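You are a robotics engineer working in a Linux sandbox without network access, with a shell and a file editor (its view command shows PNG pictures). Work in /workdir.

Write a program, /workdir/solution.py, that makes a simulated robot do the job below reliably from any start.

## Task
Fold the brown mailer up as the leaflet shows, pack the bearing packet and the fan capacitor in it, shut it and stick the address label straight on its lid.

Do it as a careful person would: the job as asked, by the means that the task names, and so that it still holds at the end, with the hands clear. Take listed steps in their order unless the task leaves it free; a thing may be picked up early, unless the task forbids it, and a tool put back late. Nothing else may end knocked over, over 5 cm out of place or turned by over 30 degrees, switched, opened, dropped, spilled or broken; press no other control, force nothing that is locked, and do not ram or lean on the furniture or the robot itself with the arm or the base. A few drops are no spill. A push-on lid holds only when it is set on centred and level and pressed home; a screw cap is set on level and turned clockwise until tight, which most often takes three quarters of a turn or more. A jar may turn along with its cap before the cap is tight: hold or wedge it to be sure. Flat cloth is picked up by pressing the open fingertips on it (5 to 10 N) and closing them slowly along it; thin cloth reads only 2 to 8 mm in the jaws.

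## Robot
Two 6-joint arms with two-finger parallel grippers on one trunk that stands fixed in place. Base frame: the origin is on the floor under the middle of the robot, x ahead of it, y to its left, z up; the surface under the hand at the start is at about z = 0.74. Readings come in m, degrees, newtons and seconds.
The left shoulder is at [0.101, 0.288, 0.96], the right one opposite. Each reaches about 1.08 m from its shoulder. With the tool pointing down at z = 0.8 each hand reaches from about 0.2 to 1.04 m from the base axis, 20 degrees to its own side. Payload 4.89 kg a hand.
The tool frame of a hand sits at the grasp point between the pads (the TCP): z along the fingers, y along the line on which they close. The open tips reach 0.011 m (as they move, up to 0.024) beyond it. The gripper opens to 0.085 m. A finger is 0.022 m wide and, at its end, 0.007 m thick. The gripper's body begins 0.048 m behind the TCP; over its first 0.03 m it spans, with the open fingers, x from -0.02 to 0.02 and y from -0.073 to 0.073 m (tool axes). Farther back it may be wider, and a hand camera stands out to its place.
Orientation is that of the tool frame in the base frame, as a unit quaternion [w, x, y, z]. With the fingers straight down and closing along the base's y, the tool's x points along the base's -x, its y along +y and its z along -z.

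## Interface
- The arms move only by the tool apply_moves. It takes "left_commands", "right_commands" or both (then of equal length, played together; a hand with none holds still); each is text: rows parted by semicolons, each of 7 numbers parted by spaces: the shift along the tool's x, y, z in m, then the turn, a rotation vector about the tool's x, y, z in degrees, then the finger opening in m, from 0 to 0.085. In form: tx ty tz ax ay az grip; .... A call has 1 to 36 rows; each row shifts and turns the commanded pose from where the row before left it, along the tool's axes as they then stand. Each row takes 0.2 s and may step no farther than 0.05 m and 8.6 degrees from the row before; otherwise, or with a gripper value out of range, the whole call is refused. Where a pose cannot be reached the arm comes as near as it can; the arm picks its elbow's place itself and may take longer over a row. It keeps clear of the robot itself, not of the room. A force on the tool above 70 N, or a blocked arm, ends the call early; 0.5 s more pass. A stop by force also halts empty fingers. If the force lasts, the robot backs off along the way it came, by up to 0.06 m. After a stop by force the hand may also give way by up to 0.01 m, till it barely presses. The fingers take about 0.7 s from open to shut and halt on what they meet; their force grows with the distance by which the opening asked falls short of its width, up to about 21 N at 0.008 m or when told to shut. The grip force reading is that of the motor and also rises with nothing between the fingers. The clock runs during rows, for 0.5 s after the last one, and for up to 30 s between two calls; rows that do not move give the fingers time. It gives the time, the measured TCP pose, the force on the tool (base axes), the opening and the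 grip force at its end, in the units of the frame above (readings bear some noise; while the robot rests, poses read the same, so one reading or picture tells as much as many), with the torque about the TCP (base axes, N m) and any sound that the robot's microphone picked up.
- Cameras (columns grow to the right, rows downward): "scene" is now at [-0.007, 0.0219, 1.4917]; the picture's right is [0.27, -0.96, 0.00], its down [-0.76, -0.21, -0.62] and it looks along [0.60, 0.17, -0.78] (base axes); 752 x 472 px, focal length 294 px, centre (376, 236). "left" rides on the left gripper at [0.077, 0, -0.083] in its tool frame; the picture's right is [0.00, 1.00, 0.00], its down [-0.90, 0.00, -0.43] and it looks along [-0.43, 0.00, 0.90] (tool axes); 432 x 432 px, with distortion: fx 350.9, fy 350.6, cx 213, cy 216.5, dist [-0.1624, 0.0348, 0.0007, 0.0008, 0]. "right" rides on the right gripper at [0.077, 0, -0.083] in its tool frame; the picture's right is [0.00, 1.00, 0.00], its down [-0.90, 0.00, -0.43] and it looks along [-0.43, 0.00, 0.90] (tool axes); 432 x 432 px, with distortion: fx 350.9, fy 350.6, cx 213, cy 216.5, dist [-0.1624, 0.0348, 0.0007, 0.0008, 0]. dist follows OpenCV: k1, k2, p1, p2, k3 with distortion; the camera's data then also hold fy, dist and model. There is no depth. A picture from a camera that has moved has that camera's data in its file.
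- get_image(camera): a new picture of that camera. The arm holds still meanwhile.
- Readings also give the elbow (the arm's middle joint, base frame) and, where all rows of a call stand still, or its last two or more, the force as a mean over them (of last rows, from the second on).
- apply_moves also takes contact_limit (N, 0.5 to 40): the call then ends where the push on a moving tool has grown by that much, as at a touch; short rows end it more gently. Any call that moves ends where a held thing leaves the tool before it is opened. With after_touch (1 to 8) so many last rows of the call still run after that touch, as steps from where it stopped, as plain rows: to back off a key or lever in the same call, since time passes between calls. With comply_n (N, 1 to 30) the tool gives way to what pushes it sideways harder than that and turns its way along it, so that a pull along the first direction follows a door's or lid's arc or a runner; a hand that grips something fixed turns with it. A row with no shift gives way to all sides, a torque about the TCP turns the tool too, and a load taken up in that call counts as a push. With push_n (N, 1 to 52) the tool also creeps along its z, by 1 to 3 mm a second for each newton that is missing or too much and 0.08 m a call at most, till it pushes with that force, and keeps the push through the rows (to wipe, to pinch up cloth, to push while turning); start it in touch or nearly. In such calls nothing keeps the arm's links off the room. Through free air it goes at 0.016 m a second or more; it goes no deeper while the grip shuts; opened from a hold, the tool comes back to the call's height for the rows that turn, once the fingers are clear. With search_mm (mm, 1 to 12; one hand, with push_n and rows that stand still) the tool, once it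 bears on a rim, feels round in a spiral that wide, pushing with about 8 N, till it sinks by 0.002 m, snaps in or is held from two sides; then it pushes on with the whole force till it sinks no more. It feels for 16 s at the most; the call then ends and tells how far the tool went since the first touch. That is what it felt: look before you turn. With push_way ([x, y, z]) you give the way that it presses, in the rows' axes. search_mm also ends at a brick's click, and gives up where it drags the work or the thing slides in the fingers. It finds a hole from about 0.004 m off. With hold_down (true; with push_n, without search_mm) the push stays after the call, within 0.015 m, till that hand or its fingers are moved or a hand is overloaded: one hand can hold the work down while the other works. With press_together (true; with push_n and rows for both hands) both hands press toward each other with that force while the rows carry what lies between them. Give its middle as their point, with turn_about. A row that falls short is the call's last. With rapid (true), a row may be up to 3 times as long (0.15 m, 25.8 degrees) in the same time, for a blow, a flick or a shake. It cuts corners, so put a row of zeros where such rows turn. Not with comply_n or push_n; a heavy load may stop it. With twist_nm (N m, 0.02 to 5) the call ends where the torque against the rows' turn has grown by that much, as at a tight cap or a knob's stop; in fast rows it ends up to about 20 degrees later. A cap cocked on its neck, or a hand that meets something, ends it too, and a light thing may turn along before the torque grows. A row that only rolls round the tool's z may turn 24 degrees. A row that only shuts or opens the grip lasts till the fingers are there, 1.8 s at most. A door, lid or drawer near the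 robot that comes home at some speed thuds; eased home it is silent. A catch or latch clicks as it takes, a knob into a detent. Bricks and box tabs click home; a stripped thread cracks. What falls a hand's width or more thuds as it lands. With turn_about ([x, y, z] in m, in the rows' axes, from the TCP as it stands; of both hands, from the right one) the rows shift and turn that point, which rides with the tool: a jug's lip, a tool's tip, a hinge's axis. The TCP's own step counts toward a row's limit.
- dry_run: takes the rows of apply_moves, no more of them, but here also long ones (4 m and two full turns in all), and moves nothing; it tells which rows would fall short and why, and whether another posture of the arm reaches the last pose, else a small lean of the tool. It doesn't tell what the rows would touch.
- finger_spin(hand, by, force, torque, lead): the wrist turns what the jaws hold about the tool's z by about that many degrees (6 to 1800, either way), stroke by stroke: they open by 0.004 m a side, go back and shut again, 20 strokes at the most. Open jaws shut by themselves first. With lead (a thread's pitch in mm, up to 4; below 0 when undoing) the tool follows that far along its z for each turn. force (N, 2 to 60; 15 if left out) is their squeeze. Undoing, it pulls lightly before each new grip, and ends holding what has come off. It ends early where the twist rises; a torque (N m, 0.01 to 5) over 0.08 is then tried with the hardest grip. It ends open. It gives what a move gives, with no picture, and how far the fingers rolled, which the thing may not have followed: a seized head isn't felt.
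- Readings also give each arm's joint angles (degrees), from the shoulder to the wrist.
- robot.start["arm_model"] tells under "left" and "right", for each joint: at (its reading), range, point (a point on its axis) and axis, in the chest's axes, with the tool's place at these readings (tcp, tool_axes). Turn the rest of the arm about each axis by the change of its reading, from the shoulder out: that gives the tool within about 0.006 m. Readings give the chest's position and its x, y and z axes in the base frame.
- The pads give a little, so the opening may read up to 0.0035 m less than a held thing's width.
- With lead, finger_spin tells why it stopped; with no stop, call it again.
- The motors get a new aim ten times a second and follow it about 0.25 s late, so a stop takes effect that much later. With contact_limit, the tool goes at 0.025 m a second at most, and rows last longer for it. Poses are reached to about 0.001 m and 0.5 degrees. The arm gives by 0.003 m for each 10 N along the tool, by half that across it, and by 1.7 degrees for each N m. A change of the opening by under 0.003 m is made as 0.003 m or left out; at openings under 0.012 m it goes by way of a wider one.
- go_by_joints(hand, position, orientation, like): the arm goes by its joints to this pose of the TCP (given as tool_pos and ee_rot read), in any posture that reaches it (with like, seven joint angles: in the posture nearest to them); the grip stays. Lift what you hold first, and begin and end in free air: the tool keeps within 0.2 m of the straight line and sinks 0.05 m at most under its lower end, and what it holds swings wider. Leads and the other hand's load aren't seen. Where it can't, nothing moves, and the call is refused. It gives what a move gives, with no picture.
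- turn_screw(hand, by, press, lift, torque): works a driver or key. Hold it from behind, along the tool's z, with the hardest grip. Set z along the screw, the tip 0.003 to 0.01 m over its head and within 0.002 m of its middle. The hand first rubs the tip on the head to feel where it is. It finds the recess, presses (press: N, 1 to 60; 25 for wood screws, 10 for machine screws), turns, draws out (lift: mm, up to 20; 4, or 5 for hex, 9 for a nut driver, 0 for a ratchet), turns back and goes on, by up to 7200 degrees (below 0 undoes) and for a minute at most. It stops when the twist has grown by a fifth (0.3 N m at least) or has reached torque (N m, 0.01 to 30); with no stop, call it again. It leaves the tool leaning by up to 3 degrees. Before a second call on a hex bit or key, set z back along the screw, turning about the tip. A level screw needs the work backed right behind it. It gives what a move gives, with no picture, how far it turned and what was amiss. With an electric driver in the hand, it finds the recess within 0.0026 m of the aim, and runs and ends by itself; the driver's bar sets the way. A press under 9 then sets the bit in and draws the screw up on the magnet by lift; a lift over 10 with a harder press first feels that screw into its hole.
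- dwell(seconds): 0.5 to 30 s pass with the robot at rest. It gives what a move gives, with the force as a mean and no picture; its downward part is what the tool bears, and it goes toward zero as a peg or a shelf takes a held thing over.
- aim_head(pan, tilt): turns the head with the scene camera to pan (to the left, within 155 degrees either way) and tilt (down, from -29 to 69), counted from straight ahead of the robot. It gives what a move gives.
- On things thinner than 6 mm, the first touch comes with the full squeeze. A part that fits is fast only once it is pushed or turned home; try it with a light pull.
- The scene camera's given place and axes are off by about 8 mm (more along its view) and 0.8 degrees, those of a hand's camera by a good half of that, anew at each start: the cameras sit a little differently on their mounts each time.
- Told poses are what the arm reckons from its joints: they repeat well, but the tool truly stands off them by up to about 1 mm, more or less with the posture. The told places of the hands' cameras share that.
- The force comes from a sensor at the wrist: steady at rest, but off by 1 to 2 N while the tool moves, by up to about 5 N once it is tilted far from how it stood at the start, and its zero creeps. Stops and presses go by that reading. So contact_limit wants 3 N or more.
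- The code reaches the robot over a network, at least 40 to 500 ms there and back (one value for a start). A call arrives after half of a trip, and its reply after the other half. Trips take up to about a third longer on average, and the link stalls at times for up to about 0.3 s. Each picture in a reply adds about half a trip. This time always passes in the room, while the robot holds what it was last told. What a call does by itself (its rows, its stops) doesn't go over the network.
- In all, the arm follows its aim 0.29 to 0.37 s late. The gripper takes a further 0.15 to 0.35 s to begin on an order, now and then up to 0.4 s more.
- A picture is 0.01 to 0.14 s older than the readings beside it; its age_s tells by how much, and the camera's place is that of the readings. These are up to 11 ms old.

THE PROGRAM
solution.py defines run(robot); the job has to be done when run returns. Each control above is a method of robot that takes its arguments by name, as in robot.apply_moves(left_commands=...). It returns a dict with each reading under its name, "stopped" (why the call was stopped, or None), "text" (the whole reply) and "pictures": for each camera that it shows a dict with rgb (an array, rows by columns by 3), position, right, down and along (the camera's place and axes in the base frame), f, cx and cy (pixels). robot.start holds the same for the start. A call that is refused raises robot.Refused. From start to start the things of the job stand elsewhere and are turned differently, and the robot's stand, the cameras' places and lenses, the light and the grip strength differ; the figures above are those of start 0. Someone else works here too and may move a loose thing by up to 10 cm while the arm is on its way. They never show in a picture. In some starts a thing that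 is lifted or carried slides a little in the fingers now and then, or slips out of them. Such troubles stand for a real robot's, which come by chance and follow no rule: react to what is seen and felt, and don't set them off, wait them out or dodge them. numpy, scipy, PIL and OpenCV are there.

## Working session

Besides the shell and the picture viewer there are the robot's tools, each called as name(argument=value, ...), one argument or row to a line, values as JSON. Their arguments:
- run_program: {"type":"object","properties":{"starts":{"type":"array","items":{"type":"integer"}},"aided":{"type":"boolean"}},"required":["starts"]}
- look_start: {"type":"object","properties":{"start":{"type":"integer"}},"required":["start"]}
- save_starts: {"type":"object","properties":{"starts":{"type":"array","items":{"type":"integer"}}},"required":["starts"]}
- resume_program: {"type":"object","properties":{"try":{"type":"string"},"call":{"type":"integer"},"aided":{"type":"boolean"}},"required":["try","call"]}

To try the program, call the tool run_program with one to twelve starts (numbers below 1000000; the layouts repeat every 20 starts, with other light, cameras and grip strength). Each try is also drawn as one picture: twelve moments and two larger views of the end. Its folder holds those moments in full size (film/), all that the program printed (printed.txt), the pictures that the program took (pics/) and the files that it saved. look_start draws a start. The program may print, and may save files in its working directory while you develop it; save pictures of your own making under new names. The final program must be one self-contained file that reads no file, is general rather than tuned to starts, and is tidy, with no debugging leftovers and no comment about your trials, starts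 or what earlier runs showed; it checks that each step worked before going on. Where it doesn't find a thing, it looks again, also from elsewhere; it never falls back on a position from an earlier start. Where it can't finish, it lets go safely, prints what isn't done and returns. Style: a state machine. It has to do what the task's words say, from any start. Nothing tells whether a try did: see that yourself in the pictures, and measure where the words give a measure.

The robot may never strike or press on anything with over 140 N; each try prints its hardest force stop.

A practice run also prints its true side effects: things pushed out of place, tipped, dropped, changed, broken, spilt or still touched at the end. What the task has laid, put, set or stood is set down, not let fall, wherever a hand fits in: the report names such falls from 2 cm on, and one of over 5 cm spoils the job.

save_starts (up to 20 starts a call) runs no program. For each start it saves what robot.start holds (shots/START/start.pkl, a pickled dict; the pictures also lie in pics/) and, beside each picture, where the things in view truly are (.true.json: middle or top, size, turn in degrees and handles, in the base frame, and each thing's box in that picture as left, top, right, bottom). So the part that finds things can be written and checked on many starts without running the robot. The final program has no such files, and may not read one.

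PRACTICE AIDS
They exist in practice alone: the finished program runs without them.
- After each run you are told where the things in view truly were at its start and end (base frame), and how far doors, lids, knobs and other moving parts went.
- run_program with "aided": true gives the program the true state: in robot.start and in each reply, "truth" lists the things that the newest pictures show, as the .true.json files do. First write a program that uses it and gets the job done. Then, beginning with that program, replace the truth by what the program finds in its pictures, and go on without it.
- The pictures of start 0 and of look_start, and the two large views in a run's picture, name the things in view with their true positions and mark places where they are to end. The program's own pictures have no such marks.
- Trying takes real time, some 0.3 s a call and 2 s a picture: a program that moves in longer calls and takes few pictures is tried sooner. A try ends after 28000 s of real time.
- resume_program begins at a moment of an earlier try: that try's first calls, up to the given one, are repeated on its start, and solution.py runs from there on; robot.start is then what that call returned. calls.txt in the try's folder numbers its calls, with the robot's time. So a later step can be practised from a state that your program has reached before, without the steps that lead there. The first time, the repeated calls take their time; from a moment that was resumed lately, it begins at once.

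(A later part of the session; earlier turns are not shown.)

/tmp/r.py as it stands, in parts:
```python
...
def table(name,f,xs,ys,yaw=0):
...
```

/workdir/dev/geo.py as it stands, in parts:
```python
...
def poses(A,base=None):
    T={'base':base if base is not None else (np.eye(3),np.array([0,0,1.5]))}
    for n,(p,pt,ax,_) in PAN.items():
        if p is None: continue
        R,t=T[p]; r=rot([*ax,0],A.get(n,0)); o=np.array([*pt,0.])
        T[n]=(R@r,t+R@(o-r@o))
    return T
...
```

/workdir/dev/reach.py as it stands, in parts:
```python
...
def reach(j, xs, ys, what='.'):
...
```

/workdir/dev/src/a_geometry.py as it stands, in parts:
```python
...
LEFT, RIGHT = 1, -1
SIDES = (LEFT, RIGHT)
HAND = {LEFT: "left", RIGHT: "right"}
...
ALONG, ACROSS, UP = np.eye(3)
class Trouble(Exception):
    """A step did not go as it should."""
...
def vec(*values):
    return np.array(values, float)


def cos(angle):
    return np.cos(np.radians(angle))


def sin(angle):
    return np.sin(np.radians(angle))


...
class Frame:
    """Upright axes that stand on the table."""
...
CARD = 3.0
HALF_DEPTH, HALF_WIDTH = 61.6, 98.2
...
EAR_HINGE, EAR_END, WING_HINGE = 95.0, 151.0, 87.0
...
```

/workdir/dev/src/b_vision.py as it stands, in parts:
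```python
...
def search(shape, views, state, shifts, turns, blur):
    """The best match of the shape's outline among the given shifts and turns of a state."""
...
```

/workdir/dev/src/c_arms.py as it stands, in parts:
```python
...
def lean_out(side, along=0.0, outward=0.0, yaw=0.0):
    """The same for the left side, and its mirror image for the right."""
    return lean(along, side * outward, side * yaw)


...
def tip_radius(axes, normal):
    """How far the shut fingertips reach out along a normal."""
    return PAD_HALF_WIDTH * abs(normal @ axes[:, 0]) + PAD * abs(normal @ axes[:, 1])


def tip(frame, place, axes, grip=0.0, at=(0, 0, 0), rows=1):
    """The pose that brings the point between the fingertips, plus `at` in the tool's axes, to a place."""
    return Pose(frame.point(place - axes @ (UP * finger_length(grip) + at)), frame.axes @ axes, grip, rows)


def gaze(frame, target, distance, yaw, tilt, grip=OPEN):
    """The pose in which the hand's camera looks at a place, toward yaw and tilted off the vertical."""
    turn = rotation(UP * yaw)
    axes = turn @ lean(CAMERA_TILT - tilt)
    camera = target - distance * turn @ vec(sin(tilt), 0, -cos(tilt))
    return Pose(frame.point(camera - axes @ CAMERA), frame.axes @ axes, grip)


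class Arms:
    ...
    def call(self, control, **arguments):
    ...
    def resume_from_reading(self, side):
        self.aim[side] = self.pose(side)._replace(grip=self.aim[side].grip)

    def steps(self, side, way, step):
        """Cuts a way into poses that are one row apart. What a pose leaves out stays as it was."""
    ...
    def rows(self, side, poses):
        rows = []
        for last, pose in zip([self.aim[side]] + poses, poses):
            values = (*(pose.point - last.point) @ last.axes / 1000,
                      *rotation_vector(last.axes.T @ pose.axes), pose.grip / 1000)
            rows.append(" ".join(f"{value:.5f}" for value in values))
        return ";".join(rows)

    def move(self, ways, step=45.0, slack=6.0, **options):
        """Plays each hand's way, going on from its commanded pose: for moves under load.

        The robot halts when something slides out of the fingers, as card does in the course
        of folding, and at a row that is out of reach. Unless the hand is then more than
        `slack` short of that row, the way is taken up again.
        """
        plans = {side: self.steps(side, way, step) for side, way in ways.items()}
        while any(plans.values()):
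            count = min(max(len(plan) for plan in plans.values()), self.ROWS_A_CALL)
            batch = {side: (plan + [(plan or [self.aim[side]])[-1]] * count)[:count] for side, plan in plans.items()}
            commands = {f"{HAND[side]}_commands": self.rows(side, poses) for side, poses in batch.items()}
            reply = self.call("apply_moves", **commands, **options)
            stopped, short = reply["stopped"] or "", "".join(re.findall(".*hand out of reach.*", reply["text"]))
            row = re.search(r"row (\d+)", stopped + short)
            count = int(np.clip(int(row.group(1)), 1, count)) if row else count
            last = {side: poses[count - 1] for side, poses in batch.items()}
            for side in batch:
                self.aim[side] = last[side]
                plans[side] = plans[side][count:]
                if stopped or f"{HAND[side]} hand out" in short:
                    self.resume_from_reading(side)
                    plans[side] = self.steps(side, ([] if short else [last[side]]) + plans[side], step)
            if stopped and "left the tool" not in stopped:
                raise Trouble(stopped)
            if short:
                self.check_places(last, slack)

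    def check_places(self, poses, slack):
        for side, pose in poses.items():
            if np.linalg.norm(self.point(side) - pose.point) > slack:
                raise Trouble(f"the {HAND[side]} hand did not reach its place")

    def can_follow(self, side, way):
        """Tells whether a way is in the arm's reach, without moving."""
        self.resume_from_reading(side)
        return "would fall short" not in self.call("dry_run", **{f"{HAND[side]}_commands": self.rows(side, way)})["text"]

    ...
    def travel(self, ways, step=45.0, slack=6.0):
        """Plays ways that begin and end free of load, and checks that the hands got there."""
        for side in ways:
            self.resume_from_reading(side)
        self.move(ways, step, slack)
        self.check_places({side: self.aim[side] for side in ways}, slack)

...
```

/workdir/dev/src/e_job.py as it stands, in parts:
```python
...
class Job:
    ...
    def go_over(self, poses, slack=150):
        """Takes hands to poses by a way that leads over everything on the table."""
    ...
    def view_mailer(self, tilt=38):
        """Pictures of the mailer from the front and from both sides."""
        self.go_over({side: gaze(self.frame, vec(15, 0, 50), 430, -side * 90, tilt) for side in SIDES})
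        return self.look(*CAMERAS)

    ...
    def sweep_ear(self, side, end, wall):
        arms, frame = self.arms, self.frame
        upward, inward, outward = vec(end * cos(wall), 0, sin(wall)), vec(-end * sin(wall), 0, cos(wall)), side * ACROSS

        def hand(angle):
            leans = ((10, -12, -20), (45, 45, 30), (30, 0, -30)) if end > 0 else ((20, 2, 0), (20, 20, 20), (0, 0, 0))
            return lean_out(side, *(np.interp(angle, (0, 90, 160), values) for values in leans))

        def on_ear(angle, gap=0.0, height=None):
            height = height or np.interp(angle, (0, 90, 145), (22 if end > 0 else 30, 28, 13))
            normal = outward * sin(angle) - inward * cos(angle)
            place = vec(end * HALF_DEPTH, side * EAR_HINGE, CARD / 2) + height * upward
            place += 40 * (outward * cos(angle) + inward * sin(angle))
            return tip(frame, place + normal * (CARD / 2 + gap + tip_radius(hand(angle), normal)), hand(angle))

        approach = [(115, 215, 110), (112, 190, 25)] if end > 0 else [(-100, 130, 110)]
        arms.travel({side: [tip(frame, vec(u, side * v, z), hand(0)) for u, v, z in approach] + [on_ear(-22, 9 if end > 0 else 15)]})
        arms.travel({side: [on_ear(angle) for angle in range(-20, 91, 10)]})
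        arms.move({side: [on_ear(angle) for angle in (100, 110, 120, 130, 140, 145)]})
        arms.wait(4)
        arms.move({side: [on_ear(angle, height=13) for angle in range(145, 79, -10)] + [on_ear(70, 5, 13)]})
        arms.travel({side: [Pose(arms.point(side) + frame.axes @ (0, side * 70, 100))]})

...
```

```bash
cd /workdir; python3 - <<'EOF'
import re
p='dev/src/c_arms.py'; s=open(p).read()
a=s.index("        plans = {side: self.steps(side, way, step) for side, way in ways.items()}")
b=s.index("    def check_places")
s=s[:a]+'''        plans = {side: self.steps(side, way, step) for side, way in ways.items()}
        while any(plans.values()):
            leads = {side: self.steps(side, plan[:1], step + 1)[:-1] for side, plan in plans.items()}
            batch = {side: leads[side] + plans[side] or [self.aim[side]] for side in plans}
            count = min(max(map(len, batch.values())), self.ROWS_A_CALL)
            batch = {side: (poses + poses[-1:] * count)[:count] for side, poses in batch.items()}
            commands = {f"{HAND[side]}_commands": self.rows(side, poses) for side, poses in batch.items()}
            reply = self.call("apply_moves", **commands, **options)
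            stopped, short = reply["stopped"] or "", "".join(re.findall(".*hand out of reach.*", reply["text"]))
            row = re.search(r"row (\\d+)", stopped + short)
            count = int(np.clip(int(row.group(1)), 1, count)) if row else count
            last = {side: poses[count - 1] for side, poses in batch.items()}
            for side in batch:
                self.aim[side] = last[side]
                fell_short = f"{HAND[side]} hand out" in short
                plans[side] = plans[side][max(count - len(leads[side]) - bool(stopped), int(fell_short)):]
                if stopped or fell_short:
                    self.resume_from_reading(side)
            if stopped and "left the tool" not in stopped:
                raise Trouble(stopped)
            if short:
                self.check_places(last, slack)

'''+s[b:]
open(p,'w').write(s)

p='dev/src/e_job.py'; s=open(p).read()
a=s.index("        def hand(angle):\n            leans")
b=s.index("        arms.travel({side: [on_ear(angle) for angle in range(-20, 91, 10)]})")
s=s[:a]+'''        def hand(angle):
            leans = ((10, -12, -20), (45, 45, 30), (30, 0, -30)) if end > 0 else ((0, 0, 0), (slant, 20, 20), (0, 0, 0))
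            return lean_out(side, *(np.interp(angle, (0, 90, 160), values) for values in leans))

        def on_ear(angle, gap=0.0, height=None):
            height = height or np.interp(angle, (0, 90, 145), (22, 28, 13))
            normal = outward * sin(angle) - inward * cos(angle)
            place = vec(end * HALF_DEPTH, side * EAR_HINGE, CARD / 2) + height * upward
            place += 40 * (outward * cos(angle) + inward * sin(angle))
            return tip(frame, place + normal * (CARD / 2 + gap + tip_radius(hand(angle), normal)), hand(angle))

        for slant in (20, 35, 48, 5):
            places = [(115, 215, 110), (112, 190, 25)] if end > 0 else [(-105, 130, 110)]
            approach = [tip(frame, vec(u, side * v, z), hand(0)) for u, v, z in places] + [on_ear(-22, 9)]
            if end > 0 or arms.can_follow(side, approach + [on_ear(angle) for angle in range(0, 91, 15)]):
                break
        arms.travel({side: approach})
'''+s[b:]
s=s.replace('''        self.go_over({side: gaze(self.frame, vec(15, 0, 50), 430, -side * 90, tilt) for side in SIDES})
''','''        frame = Frame(self.mailer["x"], self.mailer["y"], self.table.yaw)
        self.go_over({side: gaze(frame, vec(15, 0, 50), 430, -side * 90, tilt) for side in SIDES})
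''')
open(p,'w').write(s)
EOF
cat dev/reach.py; cat dev/hook.py | head -80
```

```text
def _collect(robot, x, y, what):
    poses = {LEFT: [], RIGHT: []}
    class Fake(Arms):
        def move(s, ways, step=45, slack=6, **o):
            fr = [f for f in traceback.extract_stack() if f.name.startswith(('view_', 'fold_', 'sweep', 'move_box', 'bend', 'guide', 'press_l', 'shut', 'lay_', 'look_'))][-1]
            for side, way in ways.items():
                P = s.steps(side, way, 30)
                poses[side] += [(f'{fr.name[:10]}:{fr.lineno}', p) for p in P]
                s.aim[side] = P[-1]
        def point(s, side): return s.aim[side].point if hasattr(s, 'aim') else Arms.point(s, side)
        def resume_from_reading(s, side): pass
        def force(s, side): return np.zeros(3)
        def width(s, side): return 9.0
        def wait(s, t): pass
        def touch(s, side, pose, force=4): s.move({side: [pose]}); return True
    class J(Job):
        def check_fold(s, a): s.view_mailer(); s.mailer.update(a)
        def look(s, *c): return []
        def confirm_mailer(s): pass
        def has_clicked(s, side): s.locked.add(side); return True
    k = J(robot); k.arms = Fake(robot); k.table = Frame(x - OVERHANG_DEPTH, y); k.mailer = dict(x=x, y=y, yaw=0.0)
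    k.view_mailer(); poses = {LEFT: [], RIGHT: []}
    for name in ('fold_back_wall', 'fold_front_wall', 'fold_ears', 'fold_ears', 'fold_side_wall', 'fold_side_wall', 'move_box'):
        getattr(Job, name).__closure__ and [c.cell_contents for c in getattr(Job, name).__closure__ if callable(c.cell_contents)][0](k)
    return {s: [(l, p) for l, p in P if p.point[0] < x + 15 and re.search(what, l)] for s, P in poses.items()}
def reach(j, xs, ys, what='.'):
    j.stand_aside(); R = j.arms.robot
    for y in ys:
        bad = {}
        for x in xs:
            for side, P in _collect(R, x, y, what).items():
                j.arms.resume_from_reading(side)
                for i in range(0, len(P), 34):
                    B = P[i:i + 34]
                    try: t = R.dry_run(**{f'{HAND[side]}_commands': j.arms.rows(side, [p for _, p in B])})['text']
                    except R.Refused as e: t = ''; print('refused', str(e)[:80])
                    m = re.search(r'short: row ([\d, ]+)', t)
                    for k in (m.group(1).split(',') if m else ()):
                        l, p = B[int(k) - 1]; key = HAND[side][0] + ' ' + l
                        bad[key] = max(bad.get(key, 0), x); _log(x, y, key, _f(Frame(x, y).local(p.point)), t[-150:])
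        print(y, ' | '.join(f'{k} {v}' for k, v in sorted(bad.items())))


# ================================================================ DEV HOOK
import pickle, sys, os, traceback
_SH={'front wall':'F','back wall':'B','lid':'lid','tuck flap':'tuck','left outer wall':'Lo','left wall top':'Lt','left inner wall':'Li','right outer wall':'Ro','right wall top':'Rt','right inner wall':'Ri','left front ear':'eLF','right front ear':'eRF','left back ear':'eLB','right back ear':'eRB','left lid wing':'wL','right lid wing':'wR'}
_KEY={'F':'front','B':'back','lid':'lid','tuck':'tuck'}
for _s,_n in((1,'L'),(-1,'R')): _KEY.update({_n+'o':('outer',_s),_n+'t':('top',_s),_n+'i':('inner',_s),'e'+_n+'F':('front ear',_s),'e'+_n+'B':('back ear',_s),'w'+_n:('wing',_s)})
class _D: n=0;job=None;T={};last={};pics=0
def _log(*a):
    with open('log.txt','a') as f: print(*a,file=f)
def _f(v,n=0): return ','.join(f'{x:.{n}f}' for x in v)
def _truth(name):
    t=_D.T.get(name)
    return None if t is None else dict(x=1000*t['centre'][0],y=1000*t['centre'][1],z=1000*t['centre'][2]-740,yaw=t['yaw'],tilt=t.get('tilt',0))
def _tang(): return {_SH[k[13:]]:t['now'] for k,t in _D.T.items() if k[13:] in _SH and 'now' in t}
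_call0=Arms.call
def _call(self,control,**a):
    r=_call0(self,control,**a);_D.n+=1
    for t in r.get('truth') or []: _D.T[t['name']]=t
    st=[f for f in traceback.extract_stack()[:-1] if f.name not in('call','move','travel','wait','look','rise','bear_down','go_over','touch','descend','carry','confirm_mailer','<listcomp>','_call')]
    o=f"#{_D.n} [{self.reading['clock']:.0f}] {st[-1].name}:{st[-1].lineno}"
    if control=='dry_run': _log(o,'dry',r['text'][:80]);return r
    if control=='get_image':
        c=a['camera'];p=r['pictures'][c];_D.pics+=1
        pickle.dump((c,p,dict(_D.T),_D.job.mounts[c].copy(),st[-1].name),open(f'p{_D.n:04d}.pkl','wb'));cv2.imwrite(f'p{_D.n:04d}.png',p['rgb'][:,:,::-1])
        _log(o,'pic',c);return r
    fr=Frame.of(_D.job.mailer) if _D.job.mailer else BASE
    for s in SIDES:
        F=self.force(s)@fr.axes
        if HAND[s]+'_commands' in a or np.linalg.norm(F)>5:
            P=self.pose(s);o+=f" {HAND[s][0]}:{_f(fr.local(P.point+P.axes[:,2]*finger_length(max(P.grip,0))),1)} F={_f(F)}"+(f" w={P.grip:.1f}" if P.grip>0.3 else '')
    if r['stopped']: o+=' STOP '+r['stopped'][:70]
    if r.get('heard'): o+=' HEARD '+r['heard']
    if 'out of reach' in r['text'] or 'short' in r['text']: o+=' SHORT '+' '.join(l for l in r['text'].split('\n') if 'out of reach' in l or 'short' in l)[:160]
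    ch=[]
    for k,v in _tang().items():
        if abs(v-_D.last.get(k,0))>1.5: ch.append(f'{k}={v:.0f}');_D.last[k]=v
    for n in('brown mailer','bearing packet','fan capacitor','label feeder','address label'):
        t=_truth(n)
        if t:
            v=vec(t['x'],t['y'],t['z'],t['yaw'],t['tilt'])
            if n not in _D.last or np.abs(v-_D.last[n]).max()>1.5: ch.append(f"{n.split()[-1]}@{_f(v)}");_D.last[n]=v
    _log(o+(' | '+' '.join(ch) if ch else ''))
    with open('texts.txt','a') as f: print(o,'\n',r['text'],file=f)
    return r
Arms.call=_call
_init0=Job.__init__
def _init(self,robot):
    _init0(self,robot);_D.job=self
    for t in robot.start.get('truth') or []: _D.T[t['name']]=t
Job.__init__=_init

def _err(st):
    t=_truth('brown mailer');A=_tang()
    if t is None or not st: return ''
    return 'err '+_f((st['x']-t['x'],st['y']-t['y'],wrap(st['yaw']-t['yaw']-90)),1)+' '+' '.join(f"{k}={st.get(_KEY[k],0):.0f}/{A[k]:.0f}" for k in _KEY if k in A and abs(st.get(_KEY[k],0)-A[k])>2.5)
_fm0=Job.find_mailer
def _fm(self,views):
    try: _fm0(self,views)
    finally: _log(f'   SEEN agree={agreement(MAILER,views,self.mailer):.2f} depth={self.depth:.1f} y={self.mailer["y"]:.0f} yaw={self.mailer["yaw"]:.1f}',_err(self.mailer) or ' '.join(f"{k}={self.mailer[v]:.0f}" for k,v in _KEY.items() if v in self.mailer))
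Job.find_mailer=_fm
def _seen(fn,get):
    f0=getattr(Job,fn)
    def f(self,*a):
        try: return f0(self,*a)
        finally:
            n,st,off=get(self,*a);t=_truth(n)
            if st: _log(f'   SEEN {fn} {n}',_f((st['x'],st['y'],st['yaw']),1),'err '+_f((st['x']-t['x'],st['y']-t['y'],wrap(st['yaw']-t['yaw']-off,90)),1) if t and fn!='pick' else '')
    setattr(Job,fn,f)
_seen('find_label',lambda j:('address label',j.label,90))
_seen('look_closely',lambda j,s,n:(n,j.goods.get(n),0))
_seen('pick',lambda j,s,n:(n,j.goods.get(n),0))
_h0=Job.look_at_held_label
def _h(self,s,t):
    r=_h0(self,s,t);_log('   SEEN held label',r);return r
Job.look_at_held_label=_h
_k0=Job.find_stuck_label
def _k(self):
    r=_k0(self);t=_truth('address label');m=_truth('brown mailer')
    _log('   SEEN stuck label',_f(self.frame.place_of(r),1),'true '+_f(Frame(m['x'],m['y'],m['yaw']+90).place_of({**t,'yaw':t['yaw']+90}),1) if t else '');return r
```

```bash
cd /workdir; dev/mk runs/079_start20/state_0087_fold_ears.pk; ls runs/079_start46/*.pk
```

```text
runs/079_start46/state_0000_survey.pk
runs/079_start46/state_0017_bring_to_edge.pk
runs/079_start46/state_0035_bring_to_edge.pk
runs/079_start46/state_0061_bring_to_edge.pk
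runs/079_start46/state_0086_inspect.pk
runs/079_start46/state_0090_fold_back_wall.pk
runs/079_start46/state_0115_fold_front_wall.pk
runs/079_start46/state_0131_fold_ears.pk
runs/079_start46/state_0141_inspect.pk
runs/079_start46/state_0148_inspect.pk
runs/079_start46/state_0155_inspect.pk
runs/079_start46/state_0162_inspect.pk
runs/079_start46/state_0169_inspect.pk
```

resume_program(
  try="079_start20",
  call=87,
  aided=true,
)

```text
start 20: the program ran to its end; ended at 754 s after 271 calls; force stops 0; side effects: none; picture: runs/080_start20/film.png
truly, at the start (base frame, m): brown mailer middle [0.49, 0.082, 0.741], turned -89.0 degrees; bearing packet middle [0.679, 0.474, 0.749], turned 154.0 degrees; brown mailer inside top [0.494, 0.082, 0.743], turned -89.0 degrees; fan capacitor middle [0.579, 0.408, 0.749], turned 7.0 degrees; address label middle [0.745, -0.123, 0.81], turned -117.0 degrees; brown mailer right inner wall middle [0.492, -0.118, 0.741], turned to 0.0 degrees (shut 90.0, open 0.0); brown mailer right wall top middle [0.492, -0.083, 0.741], turned to 0.0 degrees (shut 90.0, open 0.0); brown mailer right back ear middle [0.583, -0.04, 0.741], turned to 0.0 degrees (shut 90.0, open 0.0); brown mailer right outer wall middle [0.492, -0.048, 0.741], turned to 0.0 degrees (shut 90.0, open 0.0); brown mailer right lid wing middle [0.677, -0.027, 0.741], turned to 0.0 degrees (shut 90.0, open 0.0); brown mailer right front ear middle [0.4, -0.042, 0.741], turned to -0.0 degrees (shut 90.0, open 0.0); brown mailer back wall middle [0.584, 0.083, 0.741], turned to -0.0 degrees (shut 90.0, open 0.0); label feeder middle [0.794, -0.147, 0.792], turned -117.0 degrees; brown mailer lid middle [0.675, 0.083, 0.741], turned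 to -0.0 degrees (shut 90.0, open 0.0); brown mailer front wall middle [0.398, 0.081, 0.741], turned to 0.0 degrees (shut 90.0, open 0.0); brown mailer tuck flap middle [0.763, 0.084, 0.741], turned to -0.0 degrees (shut 90.0, open 0.0)
truly, at the end (base frame, m): address label middle [0.552, 0.114, 0.804], turned -89.0 degrees; brown mailer left wall top middle [0.551, 0.232, 0.805], turned to 82.7 degrees (shut 90.0, open 0.0); brown mailer left outer wall middle [0.551, 0.235, 0.773], turned to 89.6 degrees (shut 90.0, open 0.0); brown mailer left inner wall middle [0.551, 0.228, 0.774], turned to 96.6 degrees (shut 90.0, open 0.0); brown mailer left lid wing middle [0.552, 0.224, 0.779], turned to 89.0 degrees (shut 90.0, open 0.0)
truly, parts that move: brown mailer right inner wall turns from 90 (shut) to 0 (open) degrees: 0 at the start, 0 to 99.7 on the way, 97.2 at the end; brown mailer right wall top turns from 90 (shut) to 0 (open) degrees: 0 at the start, 0 to 99.5 on the way, 82.1 at the end; brown mailer right back ear turns from 90 (shut) to 0 (open) degrees: 0 at the start, -32.4 to 146.5 on the way, 89.6 at the end; brown mailer right outer wall turns from 90 (shut) to 0 (open) degrees: 0 at the start, -0.2 to 90.4 on the way, 89.6 at the end; brown mailer right lid wing turns from 90 (shut) to 0 (open) degrees: 0 at the start, 0 to 95.4 on the way, 89 at the end; brown mailer right front ear turns from 90 (shut) to 0 (open) degrees: -0 at the start, -45.7 to 142.8 on the way, 89.5 at the end; brown mailer back wall turns from 90 (shut) to 0 (open) degrees: -0 at the start, -0.6 to 149.2 on the way, 90.9 at the end; brown mailer lid turns from 90 (shut) to 0 (open) degrees: -0 at the start, -0 to 91.3 on the way, 91.3 at the end
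```

```bash
cd /workdir; dev/r 080; dev/l 'TROUBLE|SHORT|dry' 080 | cut -c1-220 | head; dev/mk
```

```text
== 080_start20
   SEEN stuck label 1.2,-21.5,0.8 true 0.0,-23.0,1.0
   SEEN stuck label 1.3,-21.3,1.0 true 0.0,-23.0,1.0
fold_ears x2, fold_side_wall x2, pack x3, END done  {} calls 358 pics 59
== 080_start20
#92 [187] can_follow:590 dry every row is in reach
#114 [237] can_follow:590 dry every row is in reach
#297 [628] can_follow:590 dry every row is in reach
```

run_program(
  starts=[42,46,32,33,23],
  aided=true,
)

```text
start 42: the program ran to its end; ended at 1074 s after 422 calls; force stops 0; side effects: none; picture: runs/081_start42/film.png
truly, at the start (base frame, m): brown mailer middle [0.589, 0.108, 0.741], turned 167.0 degrees; bearing packet middle [0.444, 0.358, 0.749], turned 59.0 degrees; brown mailer inside top [0.588, 0.104, 0.743], turned 167.0 degrees; fan capacitor middle [0.431, 0.257, 0.749], turned -53.0 degrees; address label middle [0.721, -0.198, 0.81], turned -126.0 degrees; brown mailer lid middle [0.548, -0.072, 0.741], turned to -0.0 degrees (shut 90.0, open 0.0); brown mailer tuck flap middle [0.529, -0.158, 0.741], turned to -0.0 degrees (shut 90.0, open 0.0); brown mailer left lid wing middle [0.656, -0.098, 0.741], turned to 0.0 degrees (shut 90.0, open 0.0); brown mailer back wall middle [0.568, 0.017, 0.741], turned to -0.0 degrees (shut 90.0, open 0.0); brown mailer right lid wing middle [0.44, -0.049, 0.741], turned to 0.0 degrees (shut 90.0, open 0.0); brown mailer left back ear middle [0.688, -0.009, 0.741], turned to 0.0 degrees (shut 90.0, open 0.0); brown mailer right back ear middle [0.449, 0.045, 0.741], turned to 0.0 degrees (shut 90.0, open 0.0); label feeder middle [0.765, -0.23, 0.792],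 turned -126.0 degrees; brown mailer right front ear middle [0.49, 0.224, 0.741], turned to -0.0 degrees (shut 90.0, open 0.0); brown mailer left outer wall middle [0.716, 0.079, 0.741], turned to 0.0 degrees (shut 90.0, open 0.0); brown mailer front wall middle [0.609, 0.198, 0.741], turned to 0.0 degrees (shut 90.0, open 0.0)
truly, at the end (base frame, m): address label middle [0.552, 0.066, 0.804], turned -90.0 degrees; brown mailer left wall top middle [0.551, 0.183, 0.805], turned to 83.4 degrees (shut 90.0, open 0.0); brown mailer left outer wall middle [0.551, 0.187, 0.773], turned to 89.6 degrees (shut 90.0, open 0.0); brown mailer left inner wall middle [0.551, 0.18, 0.774], turned to 95.9 degrees (shut 90.0, open 0.0); brown mailer left lid wing middle [0.551, 0.176, 0.779], turned to 89.0 degrees (shut 90.0, open 0.0)
truly, parts that move: brown mailer lid turns from 90 (shut) to 0 (open) degrees: -0 at the start, -0 to 91.4 on the way, 91.3 at the end; brown mailer tuck flap turns from 90 (shut) to 0 (open) degrees: -0 at the start, -0 to 107.7 on the way, 88.2 at the end; brown mailer left lid wing turns from 90 (shut) to 0 (open) degrees: 0 at the start, 0 to 93.2 on the way, 89 at the end; brown mailer back wall turns from 90 (shut) to 0 (open) degrees: -0 at the start, -0.5 to 149.2 on the way, 90.9 at the end; brown mailer right lid wing turns from 90 (shut) to 0 (open) degrees: 0 at the start, 0 to 96.5 on the way, 89 at the end; brown mailer left back ear turns from 90 (shut) to 0 (open) degrees: 0 at the start, -32.1 to 144.6 on the way, 89.6 at the end; brown mailer right back ear turns from 90 (shut) to 0 (open) degrees: 0 at the start, -32.1 to 145.2 on the way, 89.6 at the end; brown mailer right front ear turns from 90 (shut) to 0 (open) degrees: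 -0 at the start, -40.6 to 142.4 on the way, 89.5 at the end

start 46: the program ran to its end; ended at 411 s after 215 calls; force stops 1, the hardest at 70 N; side effects: none; picture: runs/081_start46/film.png
truly, at the start (base frame, m): brown mailer middle [0.563, 0.084, 0.741], turned -29.0 degrees; bearing packet middle [0.451, 0.319, 0.749], turned -131.0 degrees; brown mailer inside top [0.565, 0.088, 0.743], turned -29.0 degrees; fan capacitor middle [0.552, 0.485, 0.749], turned 167.0 degrees; address label middle [0.51, -0.286, 0.81], turned -82.0 degrees; brown mailer right front ear middle [0.626, -0.055, 0.741], turned to -0.0 degrees (shut 90.0, open 0.0); label feeder middle [0.565, -0.278, 0.792], turned -82.0 degrees; brown mailer right wall top middle [0.707, 0.004, 0.741], turned to 0.0 degrees (shut 90.0, open 0.0); brown mailer right inner wall middle [0.737, -0.013, 0.741], turned to 0.0 degrees (shut 90.0, open 0.0); brown mailer right outer wall middle [0.677, 0.021, 0.741], turned to 0.0 degrees (shut 90.0, open 0.0); brown mailer front wall middle [0.518, 0.003, 0.741], turned to 0.0 degrees (shut 90.0, open 0.0); brown mailer tuck flap middle [0.695, 0.322, 0.741], turned to -0.0 degrees (shut 90.0, open 0.0); brown mailer left lid wing middle [0.557, 0.3, 0.741], turned to 0.0 degrees (shut 90.0, open 0.0); brown mailer right back ear middle [0.715, 0.105, 0.741], turned to 0.0 degrees (shut 90.0, open 0.0); brown mailer lid middle [0.653, 0.245, 0.741], turned to -0.0 degrees (shut 90.0, open 0.0); brown mailer back wall middle [0.608, 0.166, 0.741], turned to -0.0 degrees (shut 90.0, open 0.0)
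truly, at the end (base frame, m): brown mailer middle [0.371, 0.13, 0.741], turned -90.0 degrees; bearing packet middle [0.442, 0.549, 0.749], turned -91.0 degrees; brown mailer inside top [0.375, 0.13, 0.743], turned -90.0 degrees; fan capacitor middle [0.552, 0.485, 0.749], turned 167.0 degrees; address label middle [0.51, -0.286, 0.81], turned -82.0 degrees; brown mailer left lid wing middle [0.431, 0.24, 0.865], turned to 7.7 degrees (shut 90.0, open 0.0); label feeder middle [0.565, -0.278, 0.792], turned -82.0 degrees; brown mailer left inner wall middle [0.372, 0.329, 0.742], turned to -0.0 degrees (shut 90.0, open 0.0); brown mailer left back ear middle [0.441, 0.251, 0.772], turned to -17.0 degrees (shut 90.0, open 0.0); brown mailer left wall top middle [0.371, 0.295, 0.742], turned to 0.0 degrees (shut 90.0, open 0.0); brown mailer tuck flap middle [0.433, 0.13, 0.952], turned to -0.0 degrees (shut 90.0, open 0.0); brown mailer left outer wall middle [0.371, 0.26, 0.742], turned to 0.0 degrees (shut 90.0, open 0.0); brown mailer left front ear middle [0.3, 0.251, 0.771], turned to -19.3 degrees (shut 90.0, open 0.0); brown mailer lid middle [0.433, 0.13, 0.864], turned to 1.4 degrees (shut 90.0, open 0.0)
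truly, parts that move: brown mailer right front ear turns from 90 (shut) to 0 (open) degrees: -0 at the start, -39.3 to 0.5 on the way, -19.3 at the end; brown mailer right wall top turns from 90 (shut) to 0 (open) degrees: 0 at the start, 0 to 1.9 on the way, 1.2 at the end; brown mailer right inner wall turns from 90 (shut) to 0 (open) degrees: 0 at the start, 0 to 0 on the way, -0 at the end; brown mailer right outer wall turns from 90 (shut) to 0 (open) degrees: 0 at the start, -0.2 to 0.2 on the way, 0 at the end; brown mailer front wall turns from 90 (shut) to 0 (open) degrees: 0 at the start, -1.1 to 149.6 on the way, 88.6 at the end; brown mailer tuck flap turns from 90 (shut) to 0 (open) degrees: -0 at the start, -0 to -0 on the way, -0 at the end; brown mailer left lid wing turns from 90 (shut) to 0 (open) degrees: 0 at the start, 0 to 18.6 on the way, 7.7 at the end; brown mailer right back ear turns from 90 (shut) to 0 (open) degrees: 0 at the start, -36.9 to 0.1 on the way, -17 at the end
fold_ears: the left hand did not reach its place
fold_ears: the left hand did not reach its place
fold_ears: the left hand did not reach its place
fold_ears: the left hand did not reach its place
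fold_ears: the left hand did not reach its place
Gave up at 'fold_ears'. Not done: folding, packing the bearing packet, packing the fan capacitor, shutting, labelling.

start 32: the program ran to its end; ended at 888 s after 412 calls; force stops 0; side effects: none; picture: runs/081_start32/film.png
truly, at the start (base frame, m): brown mailer middle [0.654, 0.074, 0.741], turned 127.0 degrees; bearing packet middle [0.764, 0.315, 0.749], turned 51.0 degrees; brown mailer inside top [0.651, 0.072, 0.743], turned 127.0 degrees; fan capacitor middle [0.621, 0.412, 0.749], turned -149.0 degrees; address label middle [0.601, -0.286, 0.81], turned -82.0 degrees; brown mailer left lid wing middle [0.571, -0.125, 0.741], turned to 0.0 degrees (shut 90.0, open 0.0); brown mailer lid middle [0.506, -0.036, 0.741], turned to -0.0 degrees (shut 90.0, open 0.0); brown mailer left back ear middle [0.654, -0.079, 0.741], turned to 0.0 degrees (shut 90.0, open 0.0); brown mailer tuck flap middle [0.436, -0.089, 0.741], turned to -0.0 degrees (shut 90.0, open 0.0); brown mailer back wall middle [0.579, 0.018, 0.741], turned to -0.0 degrees (shut 90.0, open 0.0); label feeder middle [0.656, -0.278, 0.792], turned -82.0 degrees; brown mailer right inner wall middle [0.535, 0.234, 0.741], turned to 0.0 degrees (shut 90.0, open 0.0); brown mailer right front ear middle [0.655, 0.227, 0.741], turned to -0.0 degrees (shut 90.0, open 0.0); brown mailer right lid wing middle [0.44, 0.052, 0.741], turned to 0.0 degrees (shut 90.0, open 0.0); brown mailer left outer wall middle [0.732, -0.03, 0.741], turned to 0.0 degrees (shut 90.0, open 0.0); brown mailer right wall top middle [0.556, 0.206, 0.741], turned to 0.0 degrees (shut 90.0, open 0.0)
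truly, at the end (base frame, m): address label middle [0.55, 0.069, 0.804], turned -89.0 degrees; label feeder middle [0.656, -0.278, 0.792], turned -82.0 degrees; brown mailer left wall top middle [0.551, 0.187, 0.805], turned to 83.6 degrees (shut 90.0, open 0.0); brown mailer left outer wall middle [0.551, 0.191, 0.773], turned to 89.6 degrees (shut 90.0, open 0.0); brown mailer left inner wall middle [0.551, 0.184, 0.774], turned to 95.7 degrees (shut 90.0, open 0.0); brown mailer left lid wing middle [0.551, 0.18, 0.779], turned to 89.0 degrees (shut 90.0, open 0.0)
truly, parts that move: brown mailer left lid wing turns from 90 (shut) to 0 (open) degrees: 0 at the start, 0 to 94.2 on the way, 89 at the end; brown mailer lid turns from 90 (shut) to 0 (open) degrees: -0 at the start, -0 to 91.3 on the way, 91.3 at the end; brown mailer left back ear turns from 90 (shut) to 0 (open) degrees: 0 at the start, -33.6 to 144.6 on the way, 89.6 at the end; brown mailer tuck flap turns from 90 (shut) to 0 (open) degrees: -0 at the start, -0 to 109.1 on the way, 88.3 at the end; brown mailer back wall turns from 90 (shut) to 0 (open) degrees: -0 at the start, -0.4 to 149.6 on the way, 90.9 at the end; brown mailer right inner wall turns from 90 (shut) to 0 (open) degrees: 0 at the start, -0.1 to 99.4 on the way, 97 at the end; brown mailer right front ear turns from 90 (shut) to 0 (open) degrees: -0 at the start, -29.9 to 145.1 on the way, 89.5 at the end; brown mailer right lid wing turns from 90 (shut) to 0 (open) degrees: 0 at the start, 0 to 95.5 on the way, 89 at the end

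start 33: the program ran to its end; ended at 899 s after 417 calls; force stops 0; side effects: none; picture: runs/081_start33/film.png
truly, at the start (base frame, m): brown mailer middle [0.624, 0.017, 0.741], turned -64.0 degrees; bearing packet middle [0.633, 0.322, 0.749], turned -167.0 degrees; brown mailer inside top [0.628, 0.019, 0.743], turned -64.0 degrees; fan capacitor middle [0.78, 0.321, 0.749], turned 145.0 degrees; address label middle [0.737, -0.273, 0.81], turned -60.0 degrees; brown mailer right front ear middle [0.595, -0.133, 0.741], turned to -0.0 degrees (shut 90.0, open 0.0); brown mailer right outer wall middle [0.681, -0.1, 0.741], turned to 0.0 degrees (shut 90.0, open 0.0); brown mailer right wall top middle [0.696, -0.131, 0.741], turned to 0.0 degrees (shut 90.0, open 0.0); brown mailer right inner wall middle [0.711, -0.162, 0.741], turned to 0.0 degrees (shut 90.0, open 0.0); brown mailer front wall middle [0.541, -0.023, 0.741], turned to 0.0 degrees (shut 90.0, open 0.0); brown mailer left lid wing middle [0.743, 0.197, 0.741], turned to 0.0 degrees (shut 90.0, open 0.0); brown mailer left back ear middle [0.654, 0.167, 0.741], turned to 0.0 degrees (shut 90.0, open 0.0); label feeder middle [0.785, -0.245, 0.792], turned -60.0 degrees; brown mailer right back ear middle [0.76, -0.053, 0.741], turned to 0.0 degrees (shut 90.0, open 0.0); brown mailer left inner wall middle [0.538, 0.197, 0.741], turned to 0.0 degrees (shut 90.0, open 0.0); brown mailer left wall top middle [0.553, 0.166, 0.741], turned to 0.0 degrees (shut 90.0, open 0.0)
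truly, at the end (base frame, m): address label middle [0.588, 0.064, 0.804], turned -89.0 degrees; brown mailer left wall top middle [0.589, 0.184, 0.805], turned to 82.4 degrees (shut 90.0, open 0.0); brown mailer left outer wall middle [0.589, 0.187, 0.773], turned to 89.6 degrees (shut 90.0, open 0.0); brown mailer left inner wall middle [0.589, 0.18, 0.774], turned to 96.9 degrees (shut 90.0, open 0.0); brown mailer left lid wing middle [0.589, 0.176, 0.779], turned to 89.0 degrees (shut 90.0, open 0.0)
truly, parts that move: brown mailer right front ear turns from 90 (shut) to 0 (open) degrees: -0 at the start, -30.6 to 143.1 on the way, 89.5 at the end; brown mailer right outer wall turns from 90 (shut) to 0 (open) degrees: 0 at the start, -0.2 to 90.4 on the way, 89.6 at the end; brown mailer right wall top turns from 90 (shut) to 0 (open) degrees: 0 at the start, 0 to 98.9 on the way, 83 at the end; brown mailer right inner wall turns from 90 (shut) to 0 (open) degrees: 0 at the start, 0 to 100.1 on the way, 96.3 at the end; brown mailer front wall turns from 90 (shut) to 0 (open) degrees: 0 at the start, -0.8 to 147.6 on the way, 89.4 at the end; brown mailer left lid wing turns from 90 (shut) to 0 (open) degrees: 0 at the start, 0 to 93.8 on the way, 89 at the end; brown mailer left back ear turns from 90 (shut) to 0 (open) degrees: 0 at the start, -36.4 to 144.8 on the way, 89.6 at the end; brown mailer right back ear turns from 90 (shut) to 0 (open) degrees: 0 at the start, -36.4 to 143.9 on the way, 89.5 at the end

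start 23: the program ran to its end; ended at 885 s after 429 calls; force stops 0; side effects: none; picture: runs/081_start23/film.png
truly, at the start (base frame, m): brown mailer middle [0.717, 0.12, 0.741], turned -171.0 degrees; bearing packet middle [0.726, 0.363, 0.749], turned 16.0 degrees; brown mailer inside top [0.718, 0.116, 0.743], turned -171.0 degrees; fan capacitor middle [0.606, 0.441, 0.749], turned -56.0 degrees; address label middle [0.562, -0.246, 0.81], turned -69.0 degrees; label feeder middle [0.613, -0.227, 0.792], turned -69.0 degrees; brown mailer right lid wing middle [0.638, -0.081, 0.741], turned to 0.0 degrees (shut 90.0, open 0.0); brown mailer right back ear middle [0.611, 0.009, 0.741], turned to 0.0 degrees (shut 90.0, open 0.0); brown mailer lid middle [0.747, -0.062, 0.741], turned to -0.0 degrees (shut 90.0, open 0.0); brown mailer tuck flap middle [0.761, -0.149, 0.741], turned to -0.0 degrees (shut 90.0, open 0.0); brown mailer back wall middle [0.732, 0.028, 0.741], turned to -0.0 degrees (shut 90.0, open 0.0); brown mailer right wall top middle [0.555, 0.093, 0.741], turned to 0.0 degrees (shut 90.0, open 0.0); brown mailer right outer wall middle [0.589, 0.098, 0.741], turned to 0.0 degrees (shut 90.0, open 0.0); brown mailer right inner wall middle [0.521, 0.087, 0.741], turned to 0.0 degrees (shut 90.0, open 0.0); brown mailer right front ear middle [0.582, 0.19, 0.741], turned to -0.0 degrees (shut 90.0, open 0.0); brown mailer left lid wing middle [0.856, -0.045, 0.741], turned to 0.0 degrees (shut 90.0, open 0.0)
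truly, at the end (base frame, m): address label middle [0.548, 0.06, 0.804], turned -91.0 degrees; brown mailer left wall top middle [0.551, 0.18, 0.805], turned to 81.7 degrees (shut 90.0, open 0.0); label feeder middle [0.613, -0.227, 0.792], turned -69.0 degrees; brown mailer left outer wall middle [0.551, 0.184, 0.773], turned to 89.6 degrees (shut 90.0, open 0.0); brown mailer left inner wall middle [0.551, 0.176, 0.774], turned to 97.6 degrees (shut 90.0, open 0.0); brown mailer left lid wing middle [0.551, 0.172, 0.779], turned to 89.0 degrees (shut 90.0, open 0.0)
truly, parts that move: brown mailer right lid wing turns from 90 (shut) to 0 (open) degrees: 0 at the start, 0 to 96.3 on the way, 89 at the end; brown mailer right back ear turns from 90 (shut) to 0 (open) degrees: 0 at the start, -33 to 144.5 on the way, 89.6 at the end; brown mailer lid turns from 90 (shut) to 0 (open) degrees: -0 at the start, -0 to 91.3 on the way, 91.3 at the end; brown mailer tuck flap turns from 90 (shut) to 0 (open) degrees: -0 at the start, -0 to 107.5 on the way, 88.3 at the end; brown mailer back wall turns from 90 (shut) to 0 (open) degrees: -0 at the start, -0.5 to 149.4 on the way, 90.9 at the end; brown mailer right wall top turns from 90 (shut) to 0 (open) degrees: 0 at the start, -0.1 to 98.9 on the way, 82.2 at the end; brown mailer right outer wall turns from 90 (shut) to 0 (open) degrees: 0 at the start, -0.2 to 89.9 on the way, 89.6 at the end; brown mailer right inner wall turns from 90 (shut) to 0 (open) degrees: 0 at the start, -0.1 to 99.4 on the way, 97.1 at the end
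```

```bash
cd /workdir; dev/r 081 | cut -c1-200; grep -A14 "STATE fold_ears" runs/081_start46/log.txt | head -18 | cut -c1-300
```

```text
== 081_start23
   SEEN stuck label -0.6,-23.6,-0.2 true -1.6,-25.0,0.0
   SEEN stuck label -0.6,-23.8,0.1 true -1.6,-25.0,0.0
bring_to_edge x4, fold_ears x2, fold_side_wall x2, pack x3, END done  {} calls 429 pics 103
== 081_start32
   SEEN stuck label 0.1,-21.2,0.0 true -1.0,-23.0,1.0
   SEEN stuck label 0.1,-21.4,0.4 true -1.0,-23.0,1.0
bring_to_edge x3, fold_ears x2, fold_side_wall x2, pack x3, END done  {} calls 412 pics 97
== 081_start33
   SEEN stuck label -1.1,-22.6,0.5 true -2.4,-24.0,0.0
   SEEN stuck label -1.1,-22.6,0.4 true -2.4,-24.0,0.0
bring_to_edge x4, fold_ears x2, fold_side_wall x2, pack x3, END done  {} calls 417 pics 101
== 081_start42
   SEEN stuck label 0.2,-21.5,-0.1 true -1.4,-22.0,-1.0
   SEEN stuck label 0.3,-21.4,-0.6 true -0.4,-22.0,-1.0
bring_to_edge x4, fold_ears x2, fold_side_wall x2, pack x3, END done  {} calls 422 pics 102
== 081_start46
#139 [268] sweep_ear:1248 SHORT left hand out of reach, approached as far as the arm can: row 5 (row 5: the arm wo
TROUBLE fold_ears the left hand did not reach its place
#156 [298] sweep_ear:1248 SHORT left hand out of reach, approached as far as the arm can: row 5 (row 5: the arm wo
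TROUBLE fold_ears the left hand did not reach its place
#172 [328] sweep_ear:1248 SHORT left hand out of reach, approached as far as the arm can: row 5 (row 5: the arm wou
TROUBLE fold_ears the left hand did not reach its place
#188 [356] sweep_ear:1248 SHORT left hand out of reach, approached as far as the arm can: row 5 (row 5: the arm wo
#53 [86] slide:1117 l:85.0,158.2,0.2 F=1,0,1 r:-82.2,-152.1,0.1 F=-0,-1,1 STOP stopped in row 3 (left hand): the force on the tool passed its limit a | mailer@508,103,1,-57,0
bring_to_edge x3, fold_ears x5, END fold_ears  {'fold_ears': 5} calls 215 pics 52
STATE fold_ears call 130
#131 [261] fold_ears:1220 l:-39.8,210.7,170.3 F=-0,0,1 r:-15.5,-39.7,170.5 F=1,-2,1
#132 [263] hold:1140 r:7.9,-15.8,17.1 F=1,-1,0
#133 [264] hold:1141 r:8.6,-14.4,5.6 F=1,-2,1
#134 [266] hold:1142 r:8.6,-14.5,4.6 F=-3,-7,31
#135 [266] can_follow:590 dry left hand would fall short: row 1, 2, 3, 4, 5 (row 1: the arm would meet the rob
#136 [266] can_follow:590 dry left hand would fall short: row 1, 2, 3, 4, 5, 6 (row 1: the arm would meet the 
#137 [266] can_follow:590 dry left hand would fall short: row 1, 2, 3, 4, 5, 6 (row 1: the arm would meet the 
#138 [266] can_follow:590 dry left hand would fall short: row 2, 3, 4 (row 2: the arm would meet the robot's b
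#139 [268] sweep_ear:1248 l:-101.2,124.9,53.6 F=-1,0,0 r:8.6,-14.4,4.6 F=-3,-7,30 SHORT left hand out of reach, approached as far as the arm can: row 5 (row 5: the arm would meet the robot's body; short by 0.032 m and 0.0 degrees)
TROUBLE fold_ears the left hand did not reach its place
#140 [275] loosen:859 l:-101.1,125.2,53.2 F=-0,0,0 w=14.0 r:8.9,-14.0,2.7 F=-1,-4,25 w=16.8
#141 [276] loosen:860 l:-101.3,125.2,83.2 F=-0,0,-0 w=14.0 r:8.2,-14.5,21.7 F=0,-1,0 w=13.6 STOP stopped in row 3 (right hand): the held thing left the tool; the comma
#142 [277] loosen:860 l:-100.9,125.3,83.4 F=0,-0,0 w=14.0 r:9.5,-14.3,32.2 F=0,-1,0 w=13.6
#143 [282] stand_aside:901 l:107.3,392.3,290.7 F=-0,-1,0 w=85.0 r:113.8,-648.0,288.2 F=-0,-0,-0 w=85.0
--
STATE fold_ears call 147
#148 [291] fold_ears:1220 l:-40.3,210.2,170.4 F=-1,-0,1 r:-13.9,-40.3,169.8 F=1,-1,-0
```

```bash
cd /workdir; sed -n 80,140p dev/hook.py; cat > dev/x.py <<'EOF'
def experiment(j):
    R=j.arms.robot; side=LEFT
    j.go_over({side: tip(j.frame, vec(-40, side*210,170), lean_out(side,0,20))})
    def pose(frame, angle, axes, gap=0):
        outward=side*ACROSS; inward=ALONG
        normal = outward*sin(angle)-inward*cos(angle)
        place = vec(-HALF_DEPTH, side*EAR_HINGE, CARD/2+22)+40*(outward*cos(angle)+inward*sin(angle))
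        return tip(frame, place+normal*(CARD/2+gap+tip_radius(axes,normal)), axes)
    slants=list(range(-40,71,10))
    for y in (130,60,200):
      fr=Frame(370,y)
      print('y',y,'slants',slants)
      for angle,gap in ((-22,9),(0,0),(15,0),(30,0),(45,0),(60,0)):
        best={}
        for along in (24,16,8,0,-8):
            P=[pose(fr,angle,lean_out(side,along,s),gap) for s in slants]
            t=R.dry_run(left_commands=j.arms.rows(side,P))['text']
            m=re.search(r'short: row ([\d, ]+)',t)
            bad={int(k)-1 for k in m.group(1).split(',')} if m else set()
            if 'more' in t or '...' in t: print(t)
            for i,s in enumerate(slants):
                if i not in bad: best[s]=along
        print(angle,' '.join(f"{best.get(s,'--'):>3}" for s in slants))
EOF
dev/mk runs/081_start46/state_0130_fold_ears.pk dev/x.py
```

```text
    _log('   SEEN stuck label',_f(self.frame.place_of(r),1),'true '+_f(Frame(m['x'],m['y'],m['yaw']+90).place_of({**t,'yaw':t['yaw']+90}),1) if t else '');return r
Job.find_stuck_label=_k
_RESUME=None
def _wrapstate(name):
    f0=getattr(Job,name)
    def f(self):
        self.visits[name]-=1
        pickle.dump(({k:(v and v.state() if k=='table' else v and v.standing if k=='site' else v) for k,v in vars(self).items() if k!='arms'},{s:tuple(p) for s,p in self.arms.aim.items()},self.arms.reading,_D.n,_D.T),open(f'state_{_D.n:04d}_{name}.pk','wb'))
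        self.visits[name]+=1
        _log(f'STATE {name} call {_D.n}')
        try: return f0(self)
        except Trouble as t: _log('TROUBLE',name,t);raise
    setattr(Job,name,f)
for _n in('survey','inspect','bring_to_edge','fold_back_wall','fold_front_wall','fold_ears','fold_side_wall','move_box','pack','fold_wings','shut_lid','peel_label','lay_label','press_label'):
    if hasattr(Job,_n): _wrapstate(_n)
def _site(j,standing):
    if standing is None: return None
    s=Site.__new__(Site);s.frame,s.goods,s.standing=j.table,{},standing;return s
def run(robot):
    if _RESUME:
        d,aim,rd,_D.n,T=pickle.load(open(_RESUME,'rb'))
        robot.start={**rd,**robot.start}
        j=Job(robot);vars(j).update(d);j.table=d['table'] and Frame.of(d['table']);j.site=_site(j,d.get('site'));j.arms.aim={s:Pose(*p) for s,p in aim.items()};_D.T={**T,**_D.T}
    else: j=Job(robot)
    if 'experiment' in globals():
        for s in SIDES: j.arms.aim[s]=j.arms.pose(s)
        _D.n=globals().get('CALL',_D.n)
        return experiment(j)
    j.run();_log('END',j.state,dict(j.visits),'troubles',dict(j.troubles),'calls',_D.n,'pics',_D.pics)
```

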